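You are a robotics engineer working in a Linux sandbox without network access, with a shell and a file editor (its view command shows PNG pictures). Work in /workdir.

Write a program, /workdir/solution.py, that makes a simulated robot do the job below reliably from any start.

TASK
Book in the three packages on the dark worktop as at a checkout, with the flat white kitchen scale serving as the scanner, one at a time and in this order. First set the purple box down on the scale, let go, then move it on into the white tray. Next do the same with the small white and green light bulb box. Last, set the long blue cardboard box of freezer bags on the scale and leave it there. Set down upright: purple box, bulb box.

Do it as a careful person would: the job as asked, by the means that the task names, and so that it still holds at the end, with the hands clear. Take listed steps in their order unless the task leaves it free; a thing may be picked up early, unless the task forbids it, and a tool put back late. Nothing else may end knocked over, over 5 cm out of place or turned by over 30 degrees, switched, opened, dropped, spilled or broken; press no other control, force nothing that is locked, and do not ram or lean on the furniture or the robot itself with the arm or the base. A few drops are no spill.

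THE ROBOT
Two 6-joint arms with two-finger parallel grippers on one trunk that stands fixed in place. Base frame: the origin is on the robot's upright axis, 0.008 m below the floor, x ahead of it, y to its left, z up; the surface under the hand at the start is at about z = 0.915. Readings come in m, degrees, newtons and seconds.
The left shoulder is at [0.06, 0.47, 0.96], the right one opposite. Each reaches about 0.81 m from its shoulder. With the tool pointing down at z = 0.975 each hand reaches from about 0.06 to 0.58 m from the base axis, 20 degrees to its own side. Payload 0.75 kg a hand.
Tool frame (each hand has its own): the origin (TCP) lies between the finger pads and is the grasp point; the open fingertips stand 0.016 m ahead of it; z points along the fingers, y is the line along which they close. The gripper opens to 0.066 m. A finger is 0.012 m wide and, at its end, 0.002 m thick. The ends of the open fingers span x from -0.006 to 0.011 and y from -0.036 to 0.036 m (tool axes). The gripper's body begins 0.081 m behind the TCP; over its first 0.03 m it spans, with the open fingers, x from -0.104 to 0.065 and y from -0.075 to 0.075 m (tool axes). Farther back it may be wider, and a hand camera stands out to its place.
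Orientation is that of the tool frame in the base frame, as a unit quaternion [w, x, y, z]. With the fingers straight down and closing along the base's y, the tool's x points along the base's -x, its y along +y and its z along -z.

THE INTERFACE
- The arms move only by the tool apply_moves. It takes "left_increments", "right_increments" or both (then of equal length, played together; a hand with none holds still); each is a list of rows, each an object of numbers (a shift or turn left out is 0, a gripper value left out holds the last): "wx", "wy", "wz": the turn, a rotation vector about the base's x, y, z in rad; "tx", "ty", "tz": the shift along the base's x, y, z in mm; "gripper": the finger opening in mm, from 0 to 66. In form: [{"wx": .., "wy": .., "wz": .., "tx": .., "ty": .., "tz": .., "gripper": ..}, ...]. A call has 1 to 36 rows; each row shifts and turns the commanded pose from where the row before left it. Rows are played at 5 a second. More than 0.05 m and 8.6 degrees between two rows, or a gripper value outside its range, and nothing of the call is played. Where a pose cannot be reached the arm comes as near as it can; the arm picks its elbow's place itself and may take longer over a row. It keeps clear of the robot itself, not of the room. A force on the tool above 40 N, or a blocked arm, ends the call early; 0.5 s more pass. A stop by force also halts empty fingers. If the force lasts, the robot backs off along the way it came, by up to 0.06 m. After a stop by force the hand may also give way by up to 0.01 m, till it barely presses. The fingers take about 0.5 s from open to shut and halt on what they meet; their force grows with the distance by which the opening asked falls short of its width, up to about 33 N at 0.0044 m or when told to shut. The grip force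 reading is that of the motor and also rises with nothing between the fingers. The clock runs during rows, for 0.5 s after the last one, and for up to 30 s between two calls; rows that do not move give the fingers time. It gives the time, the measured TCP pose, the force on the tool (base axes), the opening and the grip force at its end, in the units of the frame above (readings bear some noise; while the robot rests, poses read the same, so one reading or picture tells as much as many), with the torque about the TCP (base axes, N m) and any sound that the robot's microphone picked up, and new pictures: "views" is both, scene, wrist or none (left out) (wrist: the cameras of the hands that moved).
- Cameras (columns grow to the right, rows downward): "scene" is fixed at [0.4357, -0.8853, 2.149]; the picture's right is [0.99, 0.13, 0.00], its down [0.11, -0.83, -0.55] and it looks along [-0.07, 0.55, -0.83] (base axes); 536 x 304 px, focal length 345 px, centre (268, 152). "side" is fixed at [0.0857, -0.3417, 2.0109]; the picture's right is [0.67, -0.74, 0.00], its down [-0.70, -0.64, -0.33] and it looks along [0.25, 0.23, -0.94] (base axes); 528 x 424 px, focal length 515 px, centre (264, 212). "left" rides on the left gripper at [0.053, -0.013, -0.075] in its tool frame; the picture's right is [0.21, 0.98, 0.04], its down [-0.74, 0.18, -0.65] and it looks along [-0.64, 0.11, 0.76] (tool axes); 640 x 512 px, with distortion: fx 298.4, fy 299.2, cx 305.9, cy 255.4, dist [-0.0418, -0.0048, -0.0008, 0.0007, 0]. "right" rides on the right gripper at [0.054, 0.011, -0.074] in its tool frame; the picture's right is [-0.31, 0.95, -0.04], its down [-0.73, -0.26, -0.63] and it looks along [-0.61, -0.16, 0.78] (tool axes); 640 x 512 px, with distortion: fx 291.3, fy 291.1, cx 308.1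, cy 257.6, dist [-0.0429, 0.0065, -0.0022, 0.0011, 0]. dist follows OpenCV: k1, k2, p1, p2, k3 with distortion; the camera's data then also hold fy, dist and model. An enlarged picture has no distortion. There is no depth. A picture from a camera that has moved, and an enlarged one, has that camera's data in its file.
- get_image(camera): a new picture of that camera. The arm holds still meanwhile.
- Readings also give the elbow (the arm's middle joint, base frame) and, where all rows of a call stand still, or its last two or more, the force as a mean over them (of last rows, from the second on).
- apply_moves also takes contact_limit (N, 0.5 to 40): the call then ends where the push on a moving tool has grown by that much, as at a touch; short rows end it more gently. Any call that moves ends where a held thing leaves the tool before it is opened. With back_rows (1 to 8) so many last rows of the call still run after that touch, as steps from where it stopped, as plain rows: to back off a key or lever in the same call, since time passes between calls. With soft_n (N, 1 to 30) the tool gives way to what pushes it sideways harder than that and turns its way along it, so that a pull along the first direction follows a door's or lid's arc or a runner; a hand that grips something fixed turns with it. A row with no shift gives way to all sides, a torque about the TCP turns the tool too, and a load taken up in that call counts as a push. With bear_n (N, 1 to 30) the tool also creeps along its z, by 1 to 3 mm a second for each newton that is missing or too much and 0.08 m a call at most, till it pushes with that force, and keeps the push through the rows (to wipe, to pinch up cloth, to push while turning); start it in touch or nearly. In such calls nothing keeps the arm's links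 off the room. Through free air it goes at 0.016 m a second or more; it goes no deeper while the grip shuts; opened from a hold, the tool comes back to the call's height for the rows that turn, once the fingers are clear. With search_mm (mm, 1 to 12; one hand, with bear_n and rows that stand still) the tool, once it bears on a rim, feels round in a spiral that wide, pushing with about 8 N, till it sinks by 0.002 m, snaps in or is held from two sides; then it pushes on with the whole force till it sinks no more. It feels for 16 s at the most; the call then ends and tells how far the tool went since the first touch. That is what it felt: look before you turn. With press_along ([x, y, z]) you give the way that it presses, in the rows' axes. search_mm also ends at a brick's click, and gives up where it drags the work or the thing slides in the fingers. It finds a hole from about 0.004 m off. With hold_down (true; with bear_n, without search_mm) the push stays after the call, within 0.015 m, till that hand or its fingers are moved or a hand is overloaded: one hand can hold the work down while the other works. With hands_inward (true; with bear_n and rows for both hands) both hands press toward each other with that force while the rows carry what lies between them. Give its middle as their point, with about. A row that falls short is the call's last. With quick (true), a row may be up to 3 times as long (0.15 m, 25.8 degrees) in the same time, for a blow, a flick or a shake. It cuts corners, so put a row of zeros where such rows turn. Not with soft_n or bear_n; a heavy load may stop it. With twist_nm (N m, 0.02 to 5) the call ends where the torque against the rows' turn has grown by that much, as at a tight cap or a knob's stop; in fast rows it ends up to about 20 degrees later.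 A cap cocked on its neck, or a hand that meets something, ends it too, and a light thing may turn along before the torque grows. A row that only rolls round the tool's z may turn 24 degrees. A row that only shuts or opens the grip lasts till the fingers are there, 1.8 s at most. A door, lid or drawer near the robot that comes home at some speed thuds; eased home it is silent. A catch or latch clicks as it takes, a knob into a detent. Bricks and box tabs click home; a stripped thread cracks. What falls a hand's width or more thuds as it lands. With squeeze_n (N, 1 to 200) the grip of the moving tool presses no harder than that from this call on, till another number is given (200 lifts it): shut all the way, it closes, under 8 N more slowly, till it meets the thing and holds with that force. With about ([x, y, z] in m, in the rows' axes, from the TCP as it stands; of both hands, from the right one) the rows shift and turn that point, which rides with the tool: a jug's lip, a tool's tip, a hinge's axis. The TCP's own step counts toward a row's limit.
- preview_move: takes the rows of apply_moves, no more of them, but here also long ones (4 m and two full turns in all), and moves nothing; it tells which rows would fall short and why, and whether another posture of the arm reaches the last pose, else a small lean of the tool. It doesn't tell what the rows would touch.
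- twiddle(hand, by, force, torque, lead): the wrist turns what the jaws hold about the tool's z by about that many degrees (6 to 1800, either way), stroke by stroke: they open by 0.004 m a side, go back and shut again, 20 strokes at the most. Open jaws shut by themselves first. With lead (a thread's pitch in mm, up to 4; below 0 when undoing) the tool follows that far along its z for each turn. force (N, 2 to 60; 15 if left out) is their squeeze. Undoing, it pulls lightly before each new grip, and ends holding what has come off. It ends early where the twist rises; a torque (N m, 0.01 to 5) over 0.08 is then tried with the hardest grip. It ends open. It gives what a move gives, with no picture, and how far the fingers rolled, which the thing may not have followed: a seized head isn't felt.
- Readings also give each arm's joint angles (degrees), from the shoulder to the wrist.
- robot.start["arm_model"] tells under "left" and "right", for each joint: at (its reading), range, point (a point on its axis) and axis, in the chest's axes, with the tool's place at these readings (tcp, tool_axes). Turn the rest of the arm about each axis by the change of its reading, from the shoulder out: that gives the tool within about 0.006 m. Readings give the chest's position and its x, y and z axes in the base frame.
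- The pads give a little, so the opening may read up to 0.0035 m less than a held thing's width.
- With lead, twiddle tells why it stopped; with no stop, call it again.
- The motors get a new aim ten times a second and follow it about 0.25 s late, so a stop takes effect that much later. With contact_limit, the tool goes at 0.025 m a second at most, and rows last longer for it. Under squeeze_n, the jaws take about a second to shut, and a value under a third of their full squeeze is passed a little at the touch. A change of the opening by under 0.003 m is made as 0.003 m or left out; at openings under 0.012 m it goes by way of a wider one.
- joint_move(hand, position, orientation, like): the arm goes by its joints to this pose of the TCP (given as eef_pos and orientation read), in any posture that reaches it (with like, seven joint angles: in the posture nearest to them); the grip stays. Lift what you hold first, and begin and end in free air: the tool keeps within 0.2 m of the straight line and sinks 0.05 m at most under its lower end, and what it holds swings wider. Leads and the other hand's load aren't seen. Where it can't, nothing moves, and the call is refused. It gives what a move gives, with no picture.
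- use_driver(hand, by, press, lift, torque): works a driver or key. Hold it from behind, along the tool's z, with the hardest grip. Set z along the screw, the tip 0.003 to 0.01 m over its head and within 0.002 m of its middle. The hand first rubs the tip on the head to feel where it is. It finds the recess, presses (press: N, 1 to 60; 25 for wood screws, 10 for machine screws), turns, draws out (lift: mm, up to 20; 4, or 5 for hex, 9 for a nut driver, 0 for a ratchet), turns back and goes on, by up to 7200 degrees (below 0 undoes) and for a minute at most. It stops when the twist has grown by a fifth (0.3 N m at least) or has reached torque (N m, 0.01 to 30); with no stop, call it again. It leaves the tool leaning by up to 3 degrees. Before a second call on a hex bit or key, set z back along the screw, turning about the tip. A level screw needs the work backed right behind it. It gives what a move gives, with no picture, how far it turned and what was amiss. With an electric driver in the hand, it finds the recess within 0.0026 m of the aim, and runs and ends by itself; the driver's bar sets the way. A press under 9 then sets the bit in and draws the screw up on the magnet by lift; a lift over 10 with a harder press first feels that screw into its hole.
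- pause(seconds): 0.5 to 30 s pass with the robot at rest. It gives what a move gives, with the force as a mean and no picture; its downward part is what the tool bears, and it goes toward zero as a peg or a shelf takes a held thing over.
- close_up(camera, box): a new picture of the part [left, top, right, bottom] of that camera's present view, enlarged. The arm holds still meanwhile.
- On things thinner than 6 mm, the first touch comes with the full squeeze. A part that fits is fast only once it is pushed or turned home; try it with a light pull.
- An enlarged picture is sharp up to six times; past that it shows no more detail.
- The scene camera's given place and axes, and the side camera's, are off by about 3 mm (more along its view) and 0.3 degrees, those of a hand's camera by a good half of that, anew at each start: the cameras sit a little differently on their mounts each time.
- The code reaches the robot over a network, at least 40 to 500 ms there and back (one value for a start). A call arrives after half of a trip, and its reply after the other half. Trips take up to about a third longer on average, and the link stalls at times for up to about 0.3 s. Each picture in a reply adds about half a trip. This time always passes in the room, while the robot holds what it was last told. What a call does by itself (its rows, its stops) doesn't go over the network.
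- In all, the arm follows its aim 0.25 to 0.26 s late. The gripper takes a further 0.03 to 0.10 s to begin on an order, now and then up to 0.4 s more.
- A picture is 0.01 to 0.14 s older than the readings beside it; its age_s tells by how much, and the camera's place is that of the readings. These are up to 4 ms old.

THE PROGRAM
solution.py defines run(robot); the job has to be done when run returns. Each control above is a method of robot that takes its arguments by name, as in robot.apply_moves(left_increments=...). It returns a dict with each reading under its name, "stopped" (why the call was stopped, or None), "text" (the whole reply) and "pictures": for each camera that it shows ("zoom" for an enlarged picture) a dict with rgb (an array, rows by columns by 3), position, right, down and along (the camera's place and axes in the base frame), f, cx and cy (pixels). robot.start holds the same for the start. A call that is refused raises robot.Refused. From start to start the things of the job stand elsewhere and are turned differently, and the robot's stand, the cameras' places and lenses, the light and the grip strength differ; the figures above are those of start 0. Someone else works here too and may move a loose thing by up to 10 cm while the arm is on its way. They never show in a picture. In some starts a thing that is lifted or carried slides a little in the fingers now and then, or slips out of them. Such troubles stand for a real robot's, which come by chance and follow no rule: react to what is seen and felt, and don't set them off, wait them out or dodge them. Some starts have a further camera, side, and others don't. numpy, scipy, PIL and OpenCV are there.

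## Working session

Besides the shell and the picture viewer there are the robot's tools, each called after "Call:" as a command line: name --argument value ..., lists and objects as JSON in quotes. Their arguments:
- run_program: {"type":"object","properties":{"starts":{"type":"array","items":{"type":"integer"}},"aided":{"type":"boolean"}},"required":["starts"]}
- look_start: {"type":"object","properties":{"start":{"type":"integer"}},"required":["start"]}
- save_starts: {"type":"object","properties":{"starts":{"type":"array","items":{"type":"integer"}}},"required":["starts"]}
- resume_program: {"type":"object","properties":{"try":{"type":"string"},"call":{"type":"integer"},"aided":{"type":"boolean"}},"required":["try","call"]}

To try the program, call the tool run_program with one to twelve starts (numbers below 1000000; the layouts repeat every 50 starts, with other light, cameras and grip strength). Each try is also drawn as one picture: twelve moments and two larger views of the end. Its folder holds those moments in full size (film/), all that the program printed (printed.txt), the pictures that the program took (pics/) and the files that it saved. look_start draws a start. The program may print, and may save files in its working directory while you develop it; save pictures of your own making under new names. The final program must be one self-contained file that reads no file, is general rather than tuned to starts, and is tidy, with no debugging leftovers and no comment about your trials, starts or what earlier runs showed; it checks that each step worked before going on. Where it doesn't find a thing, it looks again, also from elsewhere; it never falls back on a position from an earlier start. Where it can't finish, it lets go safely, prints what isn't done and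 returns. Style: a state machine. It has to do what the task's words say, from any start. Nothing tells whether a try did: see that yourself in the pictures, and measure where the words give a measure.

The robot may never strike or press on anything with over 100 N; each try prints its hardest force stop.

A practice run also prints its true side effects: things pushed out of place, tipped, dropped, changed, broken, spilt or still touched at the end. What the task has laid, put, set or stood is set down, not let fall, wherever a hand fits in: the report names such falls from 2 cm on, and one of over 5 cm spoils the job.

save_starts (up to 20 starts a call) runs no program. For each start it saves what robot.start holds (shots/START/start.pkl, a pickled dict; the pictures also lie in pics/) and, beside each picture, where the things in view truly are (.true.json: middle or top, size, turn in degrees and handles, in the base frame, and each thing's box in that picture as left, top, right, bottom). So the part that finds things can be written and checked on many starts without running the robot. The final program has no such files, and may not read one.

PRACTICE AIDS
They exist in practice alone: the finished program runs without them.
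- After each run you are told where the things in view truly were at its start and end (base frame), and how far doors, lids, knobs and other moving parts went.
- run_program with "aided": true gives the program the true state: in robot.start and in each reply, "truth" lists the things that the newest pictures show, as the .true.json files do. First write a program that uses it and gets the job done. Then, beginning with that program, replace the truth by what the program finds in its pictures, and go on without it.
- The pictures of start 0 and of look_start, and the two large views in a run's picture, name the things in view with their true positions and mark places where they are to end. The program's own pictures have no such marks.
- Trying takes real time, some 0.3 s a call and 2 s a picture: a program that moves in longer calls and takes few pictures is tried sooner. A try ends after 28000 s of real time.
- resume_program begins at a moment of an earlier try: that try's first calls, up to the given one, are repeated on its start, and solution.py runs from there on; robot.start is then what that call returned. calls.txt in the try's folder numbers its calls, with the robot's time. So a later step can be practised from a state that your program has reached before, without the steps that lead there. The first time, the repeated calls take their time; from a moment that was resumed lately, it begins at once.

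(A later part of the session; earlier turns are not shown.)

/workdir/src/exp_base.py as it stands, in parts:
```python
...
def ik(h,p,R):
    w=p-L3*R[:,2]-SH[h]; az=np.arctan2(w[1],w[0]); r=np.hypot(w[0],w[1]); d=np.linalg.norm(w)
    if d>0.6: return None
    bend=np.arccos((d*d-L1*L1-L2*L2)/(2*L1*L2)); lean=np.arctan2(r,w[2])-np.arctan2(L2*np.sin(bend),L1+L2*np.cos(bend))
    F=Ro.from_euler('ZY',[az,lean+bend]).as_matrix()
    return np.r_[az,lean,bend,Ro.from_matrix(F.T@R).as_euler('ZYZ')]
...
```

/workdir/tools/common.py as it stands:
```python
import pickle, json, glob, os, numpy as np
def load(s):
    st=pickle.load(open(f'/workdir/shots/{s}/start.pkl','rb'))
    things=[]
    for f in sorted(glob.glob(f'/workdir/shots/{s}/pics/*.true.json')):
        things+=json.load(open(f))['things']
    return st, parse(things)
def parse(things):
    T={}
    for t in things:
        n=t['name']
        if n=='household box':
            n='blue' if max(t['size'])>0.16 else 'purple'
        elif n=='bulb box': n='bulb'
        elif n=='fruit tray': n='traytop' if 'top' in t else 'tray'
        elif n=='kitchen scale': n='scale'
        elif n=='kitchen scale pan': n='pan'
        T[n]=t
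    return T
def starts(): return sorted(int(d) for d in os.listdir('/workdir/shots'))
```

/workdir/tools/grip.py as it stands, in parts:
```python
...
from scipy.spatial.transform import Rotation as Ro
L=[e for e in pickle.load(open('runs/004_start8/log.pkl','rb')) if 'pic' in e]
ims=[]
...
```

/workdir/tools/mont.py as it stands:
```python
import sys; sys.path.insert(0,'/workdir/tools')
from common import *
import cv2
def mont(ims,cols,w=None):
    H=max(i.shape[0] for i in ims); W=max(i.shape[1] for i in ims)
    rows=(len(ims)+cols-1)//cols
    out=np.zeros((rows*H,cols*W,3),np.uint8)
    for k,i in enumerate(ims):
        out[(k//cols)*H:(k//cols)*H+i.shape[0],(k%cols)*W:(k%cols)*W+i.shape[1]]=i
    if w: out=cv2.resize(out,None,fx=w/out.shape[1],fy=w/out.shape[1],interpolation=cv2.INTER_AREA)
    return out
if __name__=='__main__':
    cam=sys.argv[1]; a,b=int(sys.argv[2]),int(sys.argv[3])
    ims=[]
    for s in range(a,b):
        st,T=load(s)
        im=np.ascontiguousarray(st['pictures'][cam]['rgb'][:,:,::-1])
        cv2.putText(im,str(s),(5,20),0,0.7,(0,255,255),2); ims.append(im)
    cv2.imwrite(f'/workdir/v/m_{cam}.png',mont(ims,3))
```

Call:
run_program --starts '[8,7,20]' --aided true

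```text
start 8: the program crashed; ended at 64 s after 64 calls; force stops 0; side effects: pack is still touched; picture: runs/005_start8/film.png
truly, at the start (base frame, m): household box middle [0.368, -0.126, 0.958], turned -175.0 degrees; kitchen scale pan top [0.449, 0.041, 0.926], turned -93.0 degrees; fruit tray top [0.41, 0.286, 0.914], turned -93.0 degrees; bulb box middle [0.464, -0.246, 0.963], turned 179.0 degrees; household box middle [0.473, -0.385, 0.933], turned 165.0 degrees; kitchen scale tare button middle [0.342, -0.008, 0.927], slid to -0.0 (shut 0.0, open 0.002); kitchen scale middle [0.431, 0.042, 0.917], turned -93.0 degrees; fruit tray middle [0.41, 0.286, 0.915], turned -93.0 degrees; mini oven function dial middle [0.573, -0.005, 1.125], turned to 0.0 degrees (shut 0.0, open 140.0); mini oven timer dial middle [0.573, -0.005, 1.029], turned to 0.0 degrees (shut 0.0, open 240.0); mini oven temperature dial middle [0.573, -0.005, 1.22], turned to 0.0 degrees (shut 0.0, open 240.0); mini oven door middle [0.576, 0.274, 1.12], turned to 0.0 degrees (shut 0.0, open 86.0); blender plug middle [0.601, -0.208, 0.932], turned 10.0 degrees; worktop drawer middle [0.527, 0.144, 0.762], slid to 0.0 (shut 0.0, open 0.4)
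truly, at the end (base frame, m): household box middle [0.415, -0.054, 0.975], turned 135.0 degrees; kitchen scale pan top [0.449, 0.041, 0.926], turned -93.0 degrees; fruit tray top [0.41, 0.286, 0.914], turned -93.0 degrees; bulb box middle [0.464, -0.246, 0.963], turned 179.0 degrees; household box middle [0.473, -0.385, 0.933], turned 165.0 degrees; kitchen scale tare button middle [0.342, -0.008, 0.927], slid to -0.0 (shut 0.0, open 0.002); kitchen scale middle [0.431, 0.042, 0.917], turned -93.0 degrees; mini oven timer dial middle [0.573, -0.005, 1.029], turned to 0.0 degrees (shut 0.0, open 240.0); mini oven function dial middle [0.573, -0.005, 1.125], turned to 0.0 degrees (shut 0.0, open 140.0); blender plug middle [0.601, -0.208, 0.932], turned 10.0 degrees; mini oven temperature dial middle [0.573, -0.005, 1.22], turned to 0.0 degrees (shut 0.0, open 240.0); drill bit case lid middle [0.73, -0.052, 1.039], turned to 0.0 degrees (shut 0.0, open 100.0); drill bit case middle [0.733, -0.075, 1.039], turned -86.0 degrees; worktop drawer middle [0.527, 0.144, 0.762], slid to 0.0 (shut 0.0, open 0.4); fruit tray middle [0.41, 0.286, 0.915], turned -93.0 degrees; blender speed dial middle [0.704, -0.21, 1.008], turned to 0.0 degrees (shut 0.0, open 120.0)
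truly, parts that move: kitchen scale tare button slides from 0 (shut) to 2 (open) mm: -0 at the start, -0 to -0 on the way, -0 at the end; mini oven function dial turns from 0 (shut) to 140 (open) degrees: 0 at the start, 0 to 0 on the way, 0 at the end; mini oven timer dial turns from 0 (shut) to 240 (open) degrees: 0 at the start, 0 to 0 on the way, 0 at the end; mini oven temperature dial turns from 0 (shut) to 240 (open) degrees: 0 at the start, 0 to 0 on the way, 0 at the end; mini oven door turns from 0 (shut) to 86 (open) degrees: 0 at the start, 0 to 0 on the way, 0 at the end; worktop drawer slides from 0 (shut) to 400 (open) mm: 0 at the start, 0 to 0 on the way, 0 at the end; blender speed dial turns from 0 (shut) to 120 (open) degrees: 0 at the start, 0 to 0 on the way, 0 at the end; blender jug rotor turns from 0 (shut) to 360 (open) degrees: 0 at the start, 0 to 0 on the way, 0 at the end
7, 7.8] gap 0.0491 8.1 None {}
     [7.04, 20.42, 9.42] {'name': 'household box', 'centre': [0.402, -0.048, 0.976], 'size': [0.12, 0.05, 0.1], 'yaw': 139.0, 'tilt': 2, 'foot_top_z': [0.924, 1.027]}
purple down right t 58.6 at [ 0.3984 -0.0468  1.0008] err [ -84.4 -187.9   -1.4] [ -3.2   1.6 107.1] F [8.4, 24.3, 13.1] gap 0.0491 8.8 None {}
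     [7.69, 24.25, 13.06] {'name': 'household box', 'centre': [0.402, -0.049, 0.976], 'size': [0.12, 0.05, 0.1], 'yaw': 139.0, 'tilt': 2, 'foot_top_z': [0.924, 1.028]}
purple down right t 60.1 at [ 0.3984 -0.0473  1.0003] err [ -84.4 -188.4    3.1] [ -3.3   0.9 107. ] F [7.0, 21.6, 15.7] gap 0.0491 8.3 None {}
     [7.86, 22.21, 14.9] {'name': 'household box', 'centre': [0.402, -0.049, 0.976], 'size': [0.12, 0.05, 0.1], 'yaw': 139.0, 'tilt': 3, 'foot_top_z': [0.923, 1.028]}
purple open right t 61.6 at [ 0.3969 -0.0451  0.9969] err [ -85.9 -186.2   -0.3] [ -2.    0.8 107.3] F [2.0, 5.9, 5.6] gap 0.0659 0.0 None {}
purple back right t 63.0 at [ 0.4092 -0.0375  1.0088] err [-126.3 -213.8  -52.4] [ -1.8   0.9 107.5] F [-5.5, -11.9, -0.3] gap 0.0659 0.0 None {'right hand out of reach, approached as far as the arm can': 'row 3 (row 3: the arm is stretched; short by 0.008 m and 0.0 degrees)'}
spot [0.43898904 0.04158131 0.976     ] {'name': 'household box', 'centre': [0.415, -0.053, 0.975], 'size': [0.12, 0.05, 0.1], 'yaw': 135.0, 'tilt': 4, 'foot_top_z': [0.921, 1.03]}
 right t 63.9 at [ 0.4089 -0.0381  1.0109] err [-126.6 -214.4 -100.3] [ -1.9   1.  107.3] F [-2.1, -6.4, 1.3] gap 0.0659 0.0 None {'right hand out of reach, approached as far as the arm can': 'row 1 (row 1: the arm is stretched; short by 0.014 m and 0.0 degrees)'}
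Traceback (most recent call last):
  File "solution.py", line 143, in run
    try: job(x)
         ~~~^^^
  File "solution.py", line 181, in job
    transfer('right',n,inv(P[n])@o['pick'],o['spot'],10)
    ~~~~~~~~^^^^^^^^^^^^^^^^^^^^^^^^^^^^^^^^^^^^^^^^^^^^
  File "solution.py", line 177, in transfer
    x.joint(h,*PARK[h],tag='park'); fixed(t+' set',D[:3,3]); P[n]=spot
    ~~~~~~~^^^^^^^^^^^^^^^^^^^^^^^
  File "solution.py", line 51, in joint
    P=[fk(h,q0+(q1-q0)*t) for t in np.linspace(0,1,21)]
                ~~^~~
TypeError: unsupported operand type(s) for -: 'float' and 'NoneType'

start 7: the program crashed; ended at 108 s after 113 calls; force stops 0; side effects: none; picture: runs/005_start7/film.png
truly, at the start (base frame, m): household box middle [0.348, -0.217, 0.967], turned 66.0 degrees; kitchen scale pan top [0.425, -0.053, 0.935], turned -102.0 degrees; fruit tray top [0.401, 0.19, 0.923], turned -98.0 degrees; bulb box middle [0.412, -0.351, 0.972], turned 131.0 degrees; household box middle [0.406, -0.48, 0.942], turned -31.0 degrees; kitchen scale tare button middle [0.312, -0.086, 0.936], slid to -0.0 (shut 0.0, open 0.002); mini oven function dial middle [0.524, -0.118, 1.134], turned to 0.0 degrees (shut 0.0, open 140.0); mini oven timer dial middle [0.524, -0.118, 1.038], turned to 0.0 degrees (shut 0.0, open 240.0); kitchen scale middle [0.407, -0.05, 0.926], turned -102.0 degrees; mini oven temperature dial middle [0.524, -0.118, 1.229], turned to 0.0 degrees (shut 0.0, open 240.0); fruit tray middle [0.401, 0.19, 0.924], turned -98.0 degrees; mini oven door middle [0.567, 0.158, 1.129], turned to 0.0 degrees (shut 0.0, open 86.0); blender plug middle [0.561, -0.3, 0.941], turned -14.0 degrees; blender speed dial middle [0.625,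 -0.339, 1.017], turned to 0.0 degrees (shut 0.0, open 120.0); drill bit case middle [0.678, -0.221, 1.048], turned -98.0 degrees; drill bit case lid middle [0.68, -0.199, 1.048], turned to 0.0 degrees (shut 0.0, open 100.0)
truly, at the end (base frame, m): household box middle [0.401, 0.154, 0.973], turned 21.0 degrees; kitchen scale pan top [0.425, -0.053, 0.935], turned -102.0 degrees; fruit tray top [0.401, 0.19, 0.923], turned -98.0 degrees; bulb box middle [0.412, -0.351, 0.972], turned 131.0 degrees; household box middle [0.406, -0.48, 0.942], turned -31.0 degrees; fruit tray middle [0.401, 0.19, 0.924], turned -98.0 degrees; mini oven door middle [0.567, 0.158, 1.129], turned to -0.0 degrees (shut 0.0, open 86.0); kitchen scale middle [0.407, -0.05, 0.926], turned -102.0 degrees; kitchen scale tare button middle [0.312, -0.086, 0.936], slid to -0.0 (shut 0.0, open 0.002); mini oven timer dial middle [0.524, -0.118, 1.038], turned to 0.0 degrees (shut 0.0, open 240.0); worktop drawer middle [0.5, 0.037, 0.771], slid to 0.0 (shut 0.0, open 0.4); mini oven function dial middle [0.524, -0.118, 1.134], turned to 0.0 degrees (shut 0.0, open 140.0); mini oven rack middle [0.726, 0.145, 1.09], slid to 0.0 (shut 0.0, open 0.14); mini oven temperature dial middle [0.524, -0.118, 1.229], turned to 0.0 degrees (shut 0.0, open 240.0); washing machine power button middle [0.316, 0.537, 0.849], slid to -0.0 (shut 0.0, open 0.003); drill bit case lid middle [0.68, -0.199, 1.048], turned to 0.0 degrees (shut 0.0, open 100.0)
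truly, parts that move: kitchen scale tare button slides from 0 (shut) to 2 (open) mm: -0 at the start, -0 to -0 on the way, -0 at the end; mini oven function dial turns from 0 (shut) to 140 (open) degrees: 0 at the start, 0 to 0 on the way, 0 at the end; mini oven timer dial turns from 0 (shut) to 240 (open) degrees: 0 at the start, 0 to 0 on the way, 0 at the end; mini oven temperature dial turns from 0 (shut) to 240 (open) degrees: 0 at the start, 0 to 0 on the way, 0 at the end; mini oven door turns from 0 (shut) to 86 (open) degrees: 0 at the start, 0 to 0 on the way, -0 at the end; blender speed dial turns from 0 (shut) to 120 (open) degrees: 0 at the start, 0 to 0 on the way, 0 at the end; drill bit case lid turns from 0 (shut) to 100 (open) degrees: 0 at the start, 0 to 0 on the way, 0 at the end; washing machine power button slides from 0 (shut) to 3 (open) mm: -0 at the start, -0 to -0 on the way, -0 at the end
': 21.0, 'tilt': 4, 'foot_top_z': [0.923, 1.026]}
purple down left t 101.8 at [0.4072 0.1513 1.0075] err [ -10.1 -173.7   31. ] [ 0.6  3.  58.8] F [20.5, -11.1, 15.6] gap 0.0486 14.5 None {}
     [21.84, -9.89, 14.56] {'name': 'household box', 'centre': [0.402, 0.152, 0.974], 'size': [0.12, 0.05, 0.1], 'yaw': 21.0, 'tilt': 3, 'foot_top_z': [0.923, 1.025]}
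purple down left t 103.2 at [0.4068 0.1524 1.0071] err [ -10.5 -172.6   35.6] [ 0.   2.9 58.8] F [20.1, -8.0, 17.9] gap 0.0486 14.6 None {}
     [20.04, -8.55, 17.9] {'name': 'household box', 'centre': [0.402, 0.152, 0.974], 'size': [0.12, 0.05, 0.1], 'yaw': 21.0, 'tilt': 2, 'foot_top_z': [0.923, 1.025]}
purple open left t 104.8 at [0.4086 0.1537 1.0017] err [  -8.7 -171.3   30.2] [ 0.9  2.1 58.9] F [-1.9, 1.3, 4.5] gap 0.0656 0.0 None {}
purple back left t 107.0 at [0.4102 0.1535 1.0009] err [ -57.5 -133.9  -35. ] [ 2.2  1.9 59.3] F [19.4, -11.4, 6.4] gap 0.0656 0.0 stopped in row 3 (left hand): the arm was blocked (forearm on something outside); the commanded pose is now the measured one {'left hand out of reach, approached as far as the arm can': 'row 3 (row 3: joint 5 at its end (1 is at the shoulder); short by 0.005 m and 0.0 degrees)'}
spot [0.40795866 0.2395134  0.973     ] {'name': 'household box', 'centre': [0.401, 0.154, 0.973], 'size': [0.12, 0.05, 0.1], 'yaw': 21.0, 'tilt': 0, 'foot_top_z': [0.923, 1.023]}
 left t 108.3 at [0.4071 0.1549 1.0472] err [ -60.6 -132.5  -38.7] [ 1.7  1.6 59.4] F [-25.6, 13.7, -8.1] gap 0.0656 0.1 None {'left hand out of reach, approached as far as the arm can': 'row 3 (row 3: joint 5 at its end (1 is at the shoulder); short by 0.009 m and 0.0 degrees)'}
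Traceback (most recent call last):
  File "solution.py", line 143, in run
    try: job(x)
         ~~~^^^
  File "solution.py", line 182, in job
    if n=='purple': transfer('left',n,o['grip2'],o['spot2'],16)
                    ~~~~~~~~^^^^^^^^^^^^^^^^^^^^^^^^^^^^^^^^^^^
  File "solution.py", line 177, in transfer
    x.joint(h,*PARK[h],tag='park'); fixed(t+' set',D[:3,3]); P[n]=spot
    ~~~~~~~^^^^^^^^^^^^^^^^^^^^^^^
  File "solution.py", line 51, in joint
    P=[fk(h,q0+(q1-q0)*t) for t in np.linspace(0,1,21)]
                ~~^~~
TypeError: unsupported operand type(s) for -: 'float' and 'NoneType'

start 20: the program crashed; ended at 163 s after 113 calls; force stops 0; side effects: oven door is still touched; picture: runs/005_start20/film.png
truly, at the start (base frame, m): household box middle [0.476, -0.153, 0.961], turned -18.0 degrees; kitchen scale pan top [0.444, -0.009, 0.929], turned -86.0 degrees; fruit tray top [0.395, 0.23, 0.917], turned -90.0 degrees; bulb box middle [0.407, -0.316, 0.966], turned 57.0 degrees; household box middle [0.497, -0.449, 0.936], turned 7.0 degrees; kitchen scale tare button middle [0.344, -0.072, 0.931], slid to -0.0 (shut 0.0, open 0.002); kitchen scale middle [0.426, -0.011, 0.92], turned -86.0 degrees; mini oven function dial middle [0.562, -0.044, 1.128], turned to 0.0 degrees (shut 0.0, open 140.0); fruit tray middle [0.395, 0.23, 0.918], turned -90.0 degrees; mini oven timer dial middle [0.562, -0.044, 1.032], turned to 0.0 degrees (shut 0.0, open 240.0); mini oven temperature dial middle [0.562, -0.044, 1.224], turned to 0.0 degrees (shut 0.0, open 240.0); mini oven door middle [0.555, 0.235, 1.124], turned to 0.0 degrees (shut 0.0, open 86.0); blender plug middle [0.585, -0.267, 0.936], turned 21.0 degrees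; blender speed dial middle [0.701, -0.244, 1.011], turned to 0.0 degrees (shut 0.0, open 120.0); worktop drawer middle [0.511, 0.104, 0.765], slid to 0.0 (shut 0.0, open 0.4); drill bit case middle [0.734, -0.11, 1.042], turned -85.0 degrees
truly, at the end (base frame, m): household box middle [0.393, 0.276, 0.967], turned -2.0 degrees; kitchen scale pan top [0.444, -0.009, 0.929], turned -86.0 degrees; fruit tray top [0.395, 0.23, 0.917], turned -90.0 degrees; bulb box middle [0.406, -0.316, 0.966], turned 55.0 degrees; household box middle [0.497, -0.449, 0.936], turned 7.0 degrees; fruit tray middle [0.395, 0.23, 0.918], turned -90.0 degrees; mini oven door middle [0.555, 0.235, 1.124], turned to -0.0 degrees (shut 0.0, open 86.0); kitchen scale middle [0.426, -0.011, 0.92], turned -86.0 degrees; worktop drawer middle [0.511, 0.104, 0.765], slid to 0.0 (shut 0.0, open 0.4); mini oven rack middle [0.714, 0.25, 1.085], slid to 0.0 (shut 0.0, open 0.14); kitchen scale tare button middle [0.344, -0.072, 0.931], slid to -0.0 (shut 0.0, open 0.002); mini oven timer dial middle [0.562, -0.044, 1.032], turned to 0.0 degrees (shut 0.0, open 240.0); washing machine start button middle [0.241, 0.563, 0.796], slid to -0.0 (shut 0.0, open 0.003); mini oven function dial middle [0.562, -0.044, 1.128], turned to 0.0 degrees (shut 0.0, open 140.0); mini oven temperature dial middle [0.562, -0.044, 1.224], turned to 0.0 degrees (shut 0.0, open 240.0)
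truly, parts that move: kitchen scale tare button slides from 0 (shut) to 2 (open) mm: -0 at the start, -0 to -0 on the way, -0 at the end; mini oven function dial turns from 0 (shut) to 140 (open) degrees: 0 at the start, 0 to 0 on the way, 0 at the end; mini oven timer dial turns from 0 (shut) to 240 (open) degrees: 0 at the start, 0 to 0 on the way, 0 at the end; mini oven temperature dial turns from 0 (shut) to 240 (open) degrees: 0 at the start, 0 to 0 on the way, 0 at the end; mini oven door turns from 0 (shut) to 86 (open) degrees: 0 at the start, 0 to 0 on the way, -0 at the end; blender speed dial turns from 0 (shut) to 120 (open) degrees: 0 at the start, 0 to 0 on the way, 0 at the end; worktop drawer slides from 0 (shut) to 400 (open) mm: 0 at the start, 0 to 0 on the way, 0 at the end; drill bit case lid turns from 0 (shut) to 100 (open) degrees: 0 at the start, 0 to 0 on the way, 0 at the end
, 'centre': [0.393, 0.277, 0.969], 'size': [0.12, 0.05, 0.1], 'yaw': -1.0, 'tilt': 5, 'foot_top_z': [0.917, 1.022]}
purple down left t 152.9 at [0.4004 0.2826 1.0013] err [ -5.1 -36.7  27. ] [-0.6 -1.1  6.1] F [7.6, -11.7, 26.0] gap 0.049 14.1 None {}
     [7.65, -11.89, 25.45] {'name': 'household box', 'centre': [0.393, 0.277, 0.97], 'size': [0.12, 0.05, 0.1], 'yaw': -1.0, 'tilt': 6, 'foot_top_z': [0.917, 1.022]}
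purple down left t 155.3 at [0.401  0.2829 0.9976] err [ -4.5 -36.4  28.3] [-0.8 -1.3  6.1] F [9.1, -12.0, 26.4] gap 0.0493 14.8 None {}
     [6.15, -11.22, 26.52] {'name': 'household box', 'centre': [0.393, 0.278, 0.97], 'size': [0.12, 0.05, 0.1], 'yaw': -1.0, 'tilt': 6, 'foot_top_z': [0.917, 1.022]}
purple open left t 157.8 at [0.4023 0.2845 0.9949] err [ -3.2 -34.8  25.6] [-0.3 -1.7  6.2] F [-2.7, -7.0, 14.1] gap 0.0661 0.4 None {}
purple back left t 160.4 at [0.4005 0.2831 0.9965] err [-61.9 -31.4 -42.3] [-0.7 -0.8  6. ] F [-4.3, 0.9, -1.3] gap 0.0658 0.1 stopped in row 3 (left hand): the arm was blocked (forearm on something outside); the commanded pose is now the measured one {}
spot [0.395 0.28  0.967] {'name': 'household box', 'centre': [0.393, 0.276, 0.967], 'size': [0.12, 0.05, 0.1], 'yaw': -2.0, 'tilt': 0, 'foot_top_z': [0.917, 1.017]}
 left t 162.5 at [0.3958 0.2827 1.0011] err [-66.6 -31.8 -87.7] [-0.7  1.   5.9] F [-3.2, 0.8, -0.7] gap 0.0658 0.2 stopped in row 3 (left hand): the arm was blocked (forearm on something outside); the commanded pose is now the measured one {'left hand out of reach, approached as far as the arm can': 'row 3 (row 3: joint 5 at its end (1 is at the shoulder); short by 0.006 m and 0.0 degrees)'}
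Traceback (most recent call last):
  File "solution.py", line 143, in run
    try: job(x)
         ~~~^^^
  File "solution.py", line 182, in job
    if n=='purple': transfer('left',n,o['grip2'],o['spot2'],16)
                    ~~~~~~~~^^^^^^^^^^^^^^^^^^^^^^^^^^^^^^^^^^^
  File "solution.py", line 177, in transfer
    x.joint(h,*PARK[h],tag='park'); fixed(t+' set',D[:3,3]); P[n]=spot
    ~~~~~~~^^^^^^^^^^^^^^^^^^^^^^^
  File "solution.py", line 51, in joint
    P=[fk(h,q0+(q1-q0)*t) for t in np.linspace(0,1,21)]
                ~~^~~
TypeError: unsupported operand type(s) for -: 'float' and 'NoneType'
```

```bash
cd /workdir; sed -e "s/'name': 'household box', //; s/'size': \[[^]]*\], //; s/ None {}//" runs/005_start20/printed.txt | cut -c1-200 | head -52
```

```text
park left t 3.6 at [0.0899 0.2696 1.137 ] err [-0.1 -0.4  7. ] [0.4 1.3 0.1] F [3.6, -9.0, 10.9] gap 0.0661 0.0
park right t 7.4 at [ 0.0898 -0.2685  1.1333] err [-0.2  1.5  3.3] [-0.2  0.8 -0.3] F [2.8, 8.2, 9.2] gap 0.0661 0.1
bulb high right t 17.0 at [ 0.3729 -0.365   1.1245] err [-3.5 -1.9  1.2] [0.6 1.2 0.7] F [-9.5, 0.4, -5.4] gap 0.0661 0.1
bulb hover right t 19.5 at [ 0.38   -0.3615  1.0756] err [-1.4 -2.6  7.6] [0.8 0.3 0.2] F [1.1, -1.2, 7.7] gap 0.0661 0.0
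bulb near right t 22.2 at [ 0.3871 -0.3468  1.0446] err [-1.7 -3.1  7.6] [ 0.8 -0.   0.1] F [1.0, -1.7, 7.7] gap 0.0661 0.0
bulb near right t 23.6 at [ 0.388  -0.3437  1.0387] err [-2.5 -2.9  5.8] [0.7 0.3 0.4] F [-1.7, -2.7, 4.4] gap 0.0661 0.1
 right t 26.3 at [ 0.3799 -0.3613  1.11  ] err [ 1.  -1.1 -7.5] [0.7 2.8 0.6] F [1.8, 1.0, -8.4] gap 0.0661 0.1
park right t 30.1 at [ 0.0906 -0.2677  1.1342] err [0.6 2.3 4.2] [0.2 0.9 0.1] F [3.5, 11.3, 7.6] gap 0.0661 0.1
purple high right t 36.7 at [ 0.413  -0.1349  1.1085] err [-3.1 -1.4  0.4] [-0.4  0.2  0.8] F [-10.7, -17.6, -9.5] gap 0.0661 0.0
purple hover right t 39.1 at [ 0.4189 -0.1337  1.0591] err [-3.3 -0.5  5.3] [ 0.3 -0.2  0.7] F [1.2, 3.8, 7.1] gap 0.0661 0.1
purple near right t 41.6 at [ 0.4373 -0.1402  1.0309] err [-3.5 -0.3  4.9] [ 0.5 -0.5  0.7] F [1.1, 2.1, 6.8] gap 0.0661 0.0
purple near right t 43.0 at [ 0.4415 -0.1426  1.0275] err [-2.6 -1.4  5. ] [ 0.5 -0.5  0.5] F [0.9, 1.3, 6.3] gap 0.0661 0.0
purple in right t 46.1 at [ 0.4581 -0.1465  1.0048] err [-3.3 -0.4  5.3] [ 0.4 -0.5  0.2] F [0.2, 3.2, 7.9] gap 0.0661 0.1
purple at right t 48.9 at [ 0.471  -0.1516  0.9886] err [-3.5 -0.6  4.8] [ 0.4 -0.6  0.4] F [1.3, 2.8, 7.2] gap 0.0661 0.0
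purple shut right t 52.4 at [ 0.4717 -0.1523  0.9862] err [-2.8 -1.3  2.4] [ 0.1 -0.3  0.4] F [1.1, 1.8, 4.3] gap 0.0493 10.1
purple lift right t 55.4 at [ 0.4716 -0.1515  1.017 ] err [ -2.3  -1.4 -19.7] [-1.6  1.4  0.6] F [-3.5, -4.4, -9.9] gap 0.0493 10.1
purple over right t 62.3 at [ 0.4332 -0.0166  1.0538] err [-3.4 -2.4 -3. ] [-0.5  1.5  0.2] F [-21.7, -17.5, -10.3] gap 0.0493 9.8
purple over right t 63.9 at [ 0.4373 -0.0137  1.0235] err [ -0.4  -0.6 -11.7] [-0.9  2.4  0.3] F [16.3, 12.0, 6.0] gap 0.0493 8.9
{'centre': [0.435, -0.008, 0.981], 'yaw': 96.0, 'tilt': 2, 'foot_top_z': [0.929, 1.033]}
purple down right t 67.7 at [ 0.4382 -0.0133  1.0217] err [ 0.5 -0.2 -8.5] [-0.6  2.2  0.2] F [19.6, 15.2, 9.3] gap 0.0493 9.4
     [19.77, 14.41, 9.73] {'centre': [0.435, -0.007, 0.98], 'yaw': 96.0, 'tilt': 0, 'foot_top_z': [0.929, 1.03]}
purple down right t 70.2 at [ 0.4381 -0.0134  1.0216] err [ 0.4 -0.3 -3.6] [-0.1  1.7  0. ] F [19.9, 14.6, 11.4] gap 0.0493 9.2
     [19.98, 14.73, 11.46] {'centre': [0.435, -0.007, 0.98], 'yaw': 96.0, 'tilt': 0, 'foot_top_z': [0.929, 1.03]}
purple down right t 72.7 at [ 0.4386 -0.0133  1.021 ] err [ 0.9 -0.2  0.8] [ 0.4  1.5 -0. ] F [20.4, 14.4, 12.6] gap 0.0493 9.2
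     [19.35, 14.4, 12.97] {'centre': [0.435, -0.006, 0.979], 'yaw': 96.0, 'tilt': 0, 'foot_top_z': [0.929, 1.03]}
purple down right t 75.1 at [ 0.4387 -0.0134  1.0207] err [ 1.  -0.3  5.5] [ 0.9  1.2 -0. ] F [20.1, 15.0, 14.3] gap 0.0493 9.7
     [19.07, 14.55, 14.66] {'centre': [0.435, -0.006, 0.979], 'yaw': 96.0, 'tilt': 0, 'foot_top_z': [0.929, 1.03]}
purple down right t 77.6 at [ 0.4386 -0.0134  1.018 ] err [ 0.9 -0.3  7.8] [ 1.1  1.1 -0.3] F [18.3, 14.3, 15.2] gap 0.0497 10.3
     [17.85, 13.01, 15.42] {'centre': [0.435, -0.006, 0.979], 'yaw': 96.0, 'tilt': 0, 'foot_top_z': [0.929, 1.029]}
purple down right t 80.1 at [ 0.4388 -0.0132  1.0147] err [ 1.1 -0.1  9.5] [ 1.3  1.1 -0.2] F [16.7, 14.2, 15.4] gap 0.0493 10.2
     [17.93, 13.75, 15.17] {'centre': [0.435, -0.006, 0.979], 'yaw': 96.0, 'tilt': 0, 'foot_top_z': [0.929, 1.029]}
purple down right t 82.5 at [ 0.4388 -0.0132  1.0112] err [ 1.1 -0.1 11. ] [ 1.2  1.  -0.3] F [16.3, 12.5, 14.6] gap 0.0493 9.9
     [16.73, 13.12, 15.28] {'centre': [0.435, -0.007, 0.979], 'yaw': 96.0, 'tilt': 0, 'foot_top_z': [0.929, 1.029]}
purple down right t 85.0 at [ 0.4387 -0.0131  1.0074] err [ 1.   0.  12.2] [ 1.3  0.9 -0.3] F [15.9, 12.1, 14.7] gap 0.0497 9.9
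     [15.63, 12.17, 14.87] {'centre': [0.435, -0.007, 0.979], 'yaw': 96.0, 'tilt': 0, 'foot_top_z': [0.929, 1.029]}
purple down right t 87.5 at [ 0.4385 -0.0132  1.0038] err [ 0.8 -0.1 13.6] [ 1.4  0.8 -0.3] F [14.2, 11.2, 14.3] gap 0.0497 10.0
     [14.49, 11.29, 15.38] {'centre': [0.435, -0.007, 0.979], 'yaw': 96.0, 'tilt': 0, 'foot_top_z': [0.929, 1.029]}
purple open right t 90.0 at [ 0.4366 -0.0146  0.995 ] err [-1.1 -1.5  4.8] [0.5 0.9 0.5] F [4.2, 1.4, 5.6] gap 0.0655 0.0
purple back right t 93.7 at [ 0.4403 -0.0692  1.0388] err [  0.4   2.3 -19.8] [-0.9  3.   0.6] F [12.5, 9.3, -1.2] gap 0.0655 0.1
spot [ 0.43398051 -0.01044195  0.979     ] {'centre': [0.435, -0.007, 0.979], 'yaw': 96.0, 'tilt': 0, 'foot_top_z': [0.929, 1.029]}
 right t 95.9 at [ 0.4394 -0.07    1.0969] err [ -0.5   1.5 -11.7] [-0.6  2.6  0.5] F [-10.7, -5.9, -10.0] gap 0.0655 0.1
park right t 100.2 at [ 0.0899 -0.2665  1.1331] err [-0.1  3.5  3.1] [0.1 0.9 0.1] F [3.4, 11.6, 8.9] gap 0.0655 0.0
purple high left t 106.5 at [0.4255 0.0579 1.1263] err [-2.9  2.3  0.2] [ 0.5  1.9 -0.8] F [-17.1, 13.6, -10.8] gap 0.0661 0.1
purple hover left t 108.9 at [0.4349 0.052  1.0656] err [ 3.2  1.8 -6.4] [ 0.9  2.3 -0.6] F [13.2, -10.6, 6.2] gap 0.0661 0.0
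purple near left t 111.3 at [0.428  0.0347 1.0629] err [0.5 3.2 7.2] [-0.1  1.2 -0.8] F [3.5, -0.6, 6.7] gap 0.0661 0.0
purple near left t 112.9 at [0.4302 0.0303 1.0446] err [-0.4  3.4  6.4] [-0.2  1.1 -0.7] F [0.8, -0.2, 5.5] gap 0.0661 0.1
purple in left t 115.9 at [0.4317 0.0126 1.0165] err [-1.9  5.1  0.4] [ 0.2  1.5 -0.7] F [-17.0, 14.8, -5.1] gap 0.0661 0.1
purple at left t 118.6 at [ 0.4346 -0.0011  1.0085] err [-1.7  5.9  1.8] [ 0.3  1.8 -0.6] F [-10.8, 11.1, -1.7] gap 0.0661 0.0
purple shut left t 121.5 at [ 0.4351 -0.002   1.009 ] err [-1.2  5.   2.3] [ 0.3  1.5 -0.5] F [-16.5, 15.3, 0.3] gap 0.049 13.9
purple lift left t 124.4 at [ 0.4351 -0.0034  1.0493] err [-0.6  3.5 -5.5] [ 0.5  2.1 -0.6] F [-17.2, 16.7, -11.0] gap 0.049 13.9
purple over left t 130.4 at [0.3954 0.2372 1.0365] err [ -5.3 -39.3   5.9] [1.2 0.8 6.1] F [4.7, -13.6, 5.3] gap 0.049 14.3 None {'left hand out of reach, approached as far as the arm can': 'row 15 (r
purple over left t 132.1 at [0.3973 0.2733 1.0213] err [ -8.2 -46.    7. ] [1.3 0.4 4.2] F [8.2, -18.5, 7.2] gap 0.049 14.9
```

```bash
cd /workdir; cat > tools/showlog.py <<'E'
import sys; sys.path.insert(0,'tools')
from mont import *
L=[e for e in pickle.load(open(sys.argv[1]+'/log.pkl','rb')) if 'pic' in e]
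cams=sys.argv[2].split(','); tags=sys.argv[3].split(',')
ims=[]
for e in L:
    if e['cam'] in cams and e['tag'].split()[-1] in tags:
        im=e['pic']['rgb'][:,:,::-1].copy(); cv2.putText(im,e['cam']+' '+e['tag'],(5,20),0,0.7,(0,255,255),2); ims.append(im)
cv2.imwrite('v/a.png',mont(ims,4,1800))
E
python3 tools/showlog.py runs/005_start20 right,left high,near,shut,over,back
```

```text
(no output)
```

View /workdir/v/a.png

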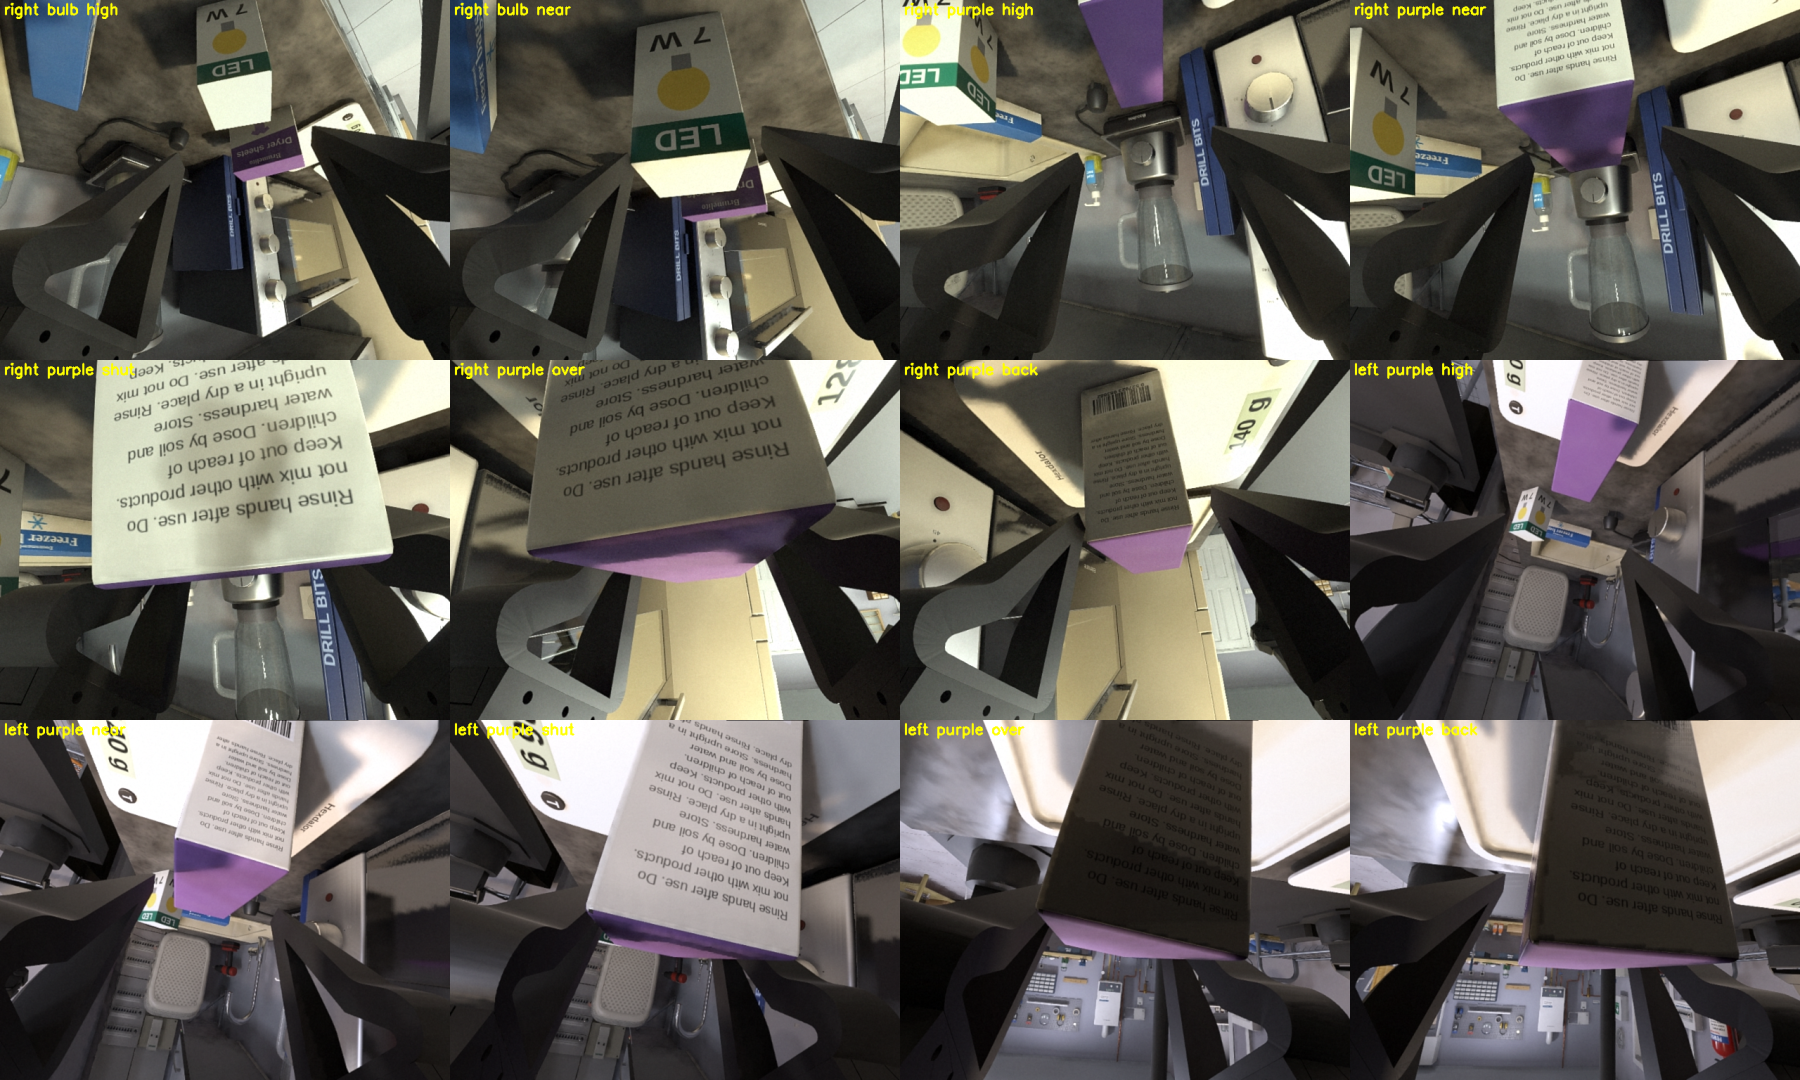

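```bash
cd /workdir; cat > tools/fric.py <<'E'
import sys; sys.path+=['tools','src']
from exp_base import *
np.set_printoptions(precision=2,suppress=True,linewidth=170,floatmode='fixed',sign=' ')
for run in sys.argv[1:]:
    L=[e for e in pickle.load(open(run+'/log.pkl','rb')) if 'cmd' in e]
    prev={}
    for e in L:
        h=e['h']; r=e['r']
        if any('reach' in k for k in r): break
        q=np.degrees(ik(h,np.array(r[h+'_eef_pos']),Ro.from_quat(r[h+'_orientation'],scalar_first=True).as_matrix())); c=np.degrees(ik(h,*e['cmd']))
        if h in prev: print(f"{e['tag']:14s}",h[0],'dq',np.clip(q-prev[h],-9.99,9.99),'c-q',c-q)
        prev[h]=q
E
python3 tools/fric.py runs/005_start7 | head -50;  python3 tools/fric.py runs/005_start20 | head -20
```

```text
bulb high      r dq [-9.99  9.99 -9.99 -9.99  1.56  9.99] c-q [-0.38  0.83 -0.73  0.42  0.14  0.55]
bulb hover     r dq [-0.72 -0.01  9.99  0.61 -8.72  4.98] c-q [-0.39  0.68  0.07  0.56 -0.82  0.26]
bulb near      r dq [-2.11  0.21  5.28  0.20 -6.72  0.01] c-q [-0.37  0.76  0.28  0.36 -0.55  0.25]
bulb near      r dq [-0.26  0.08  1.29 -0.13 -0.78  0.12] c-q [-0.47  0.80  0.02  0.28 -0.43  0.21]
               r dq [ 2.29  0.38 -9.99 -0.16  9.99 -4.73] c-q [-0.09  0.70 -0.67  0.26  0.31  0.45]
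park           r dq [ 9.99 -9.99  9.99  9.99 -0.87 -9.99] c-q [ 0.52 -0.69  0.93 -0.60 -0.66  0.21]
purple high    r dq [-9.99  9.99 -9.48  9.99 -9.99 -9.99] c-q [ 0.40  0.47 -0.31 -0.89 -1.28  0.34]
purple hover   r dq [ 0.25  0.35  9.35  0.05 -9.99 -2.75] c-q [ 0.79  0.37  0.68 -1.09 -1.58  1.04]
purple near    r dq [ 1.70  2.30  3.83  0.15 -5.68  0.14] c-q [ 0.93  0.45  0.70 -1.33 -1.68  1.51]
purple near    r dq [ 0.62  0.59  0.37 -0.37 -0.84  1.09] c-q [ 0.71  0.29  0.89 -1.16 -1.88  0.83]
purple in      r dq [ 1.08  2.66  2.74  0.51 -6.01 -1.07] c-q [ 0.74  0.52  0.60 -1.15 -1.55  1.10]
purple at      r dq [ 0.94  2.22  1.39  0.34 -3.72 -0.16] c-q [ 0.69  0.73  0.18 -1.14 -1.05  1.27]
purple shut    r dq [ 0.03  0.36 -0.04  0.30  0.06 -0.24] c-q [ 0.65  0.37  0.21 -1.44 -1.11  1.50]
purple lift    r dq [-0.10 -0.41 -7.48 -2.14  9.71  3.68] c-q [ 0.69 -1.55 -0.19 -1.16 -0.99  1.01]
purple over    r dq [ 9.47  9.99 -9.99  3.92  9.99 -9.93] c-q [ 0.58 -0.23 -0.15 -0.94 -0.92  0.14]
purple over    r dq [ 0.50  1.53 -0.62 -0.68  0.57 -0.07] c-q [ 0.44 -0.50  0.65 -0.83 -1.50  0.07]
purple down    r dq [-0.02  0.10  0.32 -0.02 -0.35 -0.47] c-q [ 0.46 -0.63  1.35 -0.72 -2.09  0.24]
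purple down    r dq [-0.01 -0.03  1.13  0.11 -1.16 -0.38] c-q [ 0.47 -0.63  1.20 -0.73 -1.85  0.33]
purple down    r dq [-0.00 -0.03  1.18  0.10 -0.99 -0.35] c-q [ 0.47 -0.60  0.98 -0.74 -1.78  0.39]
purple down    r dq [ 0.03  0.04  0.83 -0.05 -0.73 -0.21] c-q [ 0.44 -0.63  1.08 -0.59 -1.95  0.30]
purple down    r dq [ 0.02  0.06  0.92  0.10 -0.93 -0.30] c-q [ 0.42 -0.65  1.06 -0.58 -1.91  0.30]
purple down    r dq [ 0.02 -0.15  0.78  0.09 -0.94 -0.25] c-q [ 0.41 -0.45  1.15 -0.56 -1.85  0.25]
purple down    r dq [-0.11  0.10  0.33  0.37 -0.70 -0.45] c-q [ 0.51 -0.49  1.67 -0.82 -2.02  0.41]
purple down    r dq [-0.03 -0.12  0.97  0.45 -1.20 -0.71] c-q [ 0.55 -0.28  1.51 -1.15 -1.69  0.82]
purple down    r dq [ 0.05 -0.05  0.76  0.10 -0.94 -0.16] c-q [ 0.50 -0.13  1.55 -1.12 -1.61  0.68]
purple open    r dq [ 0.02 -0.00  0.00 -0.01 -0.01  0.02] c-q [ 0.48 -0.13  1.55 -1.12 -1.60  0.67]
purple back    r dq [-3.02 -4.14 -4.30 -0.19  9.99  0.61] c-q [ 0.32 -2.32  0.07 -1.12 -0.98  0.71]
               r dq [ 0.03  0.34 -9.99 -0.38  9.99  3.62] c-q [ 0.29 -0.09  0.15 -1.15 -0.97  0.42]
park           r dq [ 9.99 -9.99  9.99 -9.99  7.66  9.99] c-q [ 0.61 -0.59  1.16 -0.84 -0.52  0.67]
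purple high    l dq [ 9.99  9.99 -9.99 -9.99 -9.99  9.99] c-q [-0.39 -0.71  1.55  0.90 -2.71  0.46]
purple hover   l dq [-0.42  0.19  9.99 -1.44 -9.99  7.06] c-q [-0.71 -2.00  1.61  0.50 -2.65  0.28]
purple near    l dq [-2.20  0.09 -0.11 -0.17 -2.85 -0.08] c-q [-0.79 -0.39  1.13  0.65 -2.72  0.06]
purple near    l dq [-0.43  1.95  0.02 -0.18 -1.08  0.10] c-q [-0.71 -0.17  0.31  0.95 -2.07 -0.32]
purple in      l dq [-1.84  3.70 -2.31  0.35 -1.87 -0.78] c-q [-0.60 -0.03 -0.08  1.07 -2.01 -0.40]
purple at      l dq [-0.93  2.72 -2.27  0.22 -0.92 -0.56] c-q [-0.72 -0.03  0.15  1.09 -2.48 -0.34]
purple shut    l dq [-0.05  0.17 -0.44  0.29 -0.01 -0.06] c-q [-0.67 -0.19  0.59  0.81 -2.47 -0.28]
purple lift    l dq [-0.09 -0.16 -8.10  3.00  6.67 -6.13] c-q [-0.66 -0.42  0.18  0.95 -1.88 -0.37]
bulb high      r dq [-9.99  9.99 -2.20  9.99 -9.99 -9.99] c-q [ 0.97 -0.19  0.44 -0.94 -2.01  0.71]
bulb hover     r dq [ 1.36 -0.13  9.74  0.76 -9.99 -3.87] c-q [ 1.11  0.24  1.09 -0.83 -2.04  0.41]
bulb near      r dq [ 3.07  2.79  3.36  0.57 -6.17 -0.71] c-q [ 1.11  0.68  0.62 -0.82 -1.68  0.61]
bulb near      r dq [ 0.54  0.95  0.11  0.05 -0.35 -0.15] c-q [ 1.09  0.51  0.52 -0.82 -1.93  0.91]
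               r dq [-3.77 -1.87 -9.99 -2.21  9.99  5.59] c-q [ 0.94 -1.78  0.46 -1.12 -1.96  0.67]
park           r dq [ 9.99 -9.99  1.22 -9.99  9.99  9.99] c-q [ 1.11 -0.63  1.20 -1.07 -0.53  0.87]
purple high    r dq [-9.99  9.99 -9.99 -9.99 -9.99  9.99] c-q [-0.20  0.71 -0.93 -0.08  0.17  0.66]
purple hover   r dq [-0.54  0.31  9.09 -0.95 -8.14  7.14] c-q [-0.26  1.06 -0.60 -0.08  0.23  0.45]
purple near    r dq [-2.35  1.84  2.71 -0.70 -4.55  0.80] c-q [-0.33  1.22 -1.03  0.18  0.58 -0.05]
purple near    r dq [-0.65  0.39 -0.03  0.18 -0.38 -0.33] c-q [-0.17  1.22 -1.03  0.20  0.57 -0.13]
purple in      r dq [-1.96  2.18  1.06 -0.60 -3.62  0.64] c-q [-0.33  1.07 -0.78  0.26  0.16 -0.39]
purple at      r dq [-1.69  1.24  1.28 -0.61 -3.37  0.12] c-q [-0.33  1.23 -1.22  0.47  0.53 -0.47]
purple shut    r dq [-0.13  0.31 -0.10  0.12  0.08 -0.28] c-q [-0.19  0.92 -1.12  0.35  0.45 -0.19]
purple lift    r dq [-0.03 -0.08 -6.30  2.43  6.43 -5.78] c-q [-0.04 -0.87 -2.11  0.05  0.98 -0.12]
purple over    r dq [-9.99  9.41 -9.99  9.99  1.27 -9.99] c-q [ 0.15  0.03 -0.47 -0.45 -1.01 -0.37]
purple over    r dq [ 0.47  0.17  5.21 -0.52 -5.75 -4.48] c-q [ 0.33 -1.59  0.76 -0.73 -1.65 -0.32]
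purple down    r dq [-0.03 -0.04  0.51  0.22 -0.72 -0.37] c-q [ 0.36 -1.54  1.18 -0.71 -1.71 -0.52]
purple down    r dq [-0.01 -0.55  1.16  0.39 -1.14 -0.67] c-q [ 0.37 -0.95  0.91 -0.86 -1.34 -0.43]
purple down    r dq [-0.08 -0.20  0.64  0.44 -0.73 -0.57] c-q [ 0.45 -0.69  1.13 -1.04 -1.37 -0.45]
purple down    r dq [-0.08 -0.34  0.86  0.53 -0.83 -0.83] c-q [ 0.52 -0.28  1.11 -1.31 -1.28 -0.19]
```

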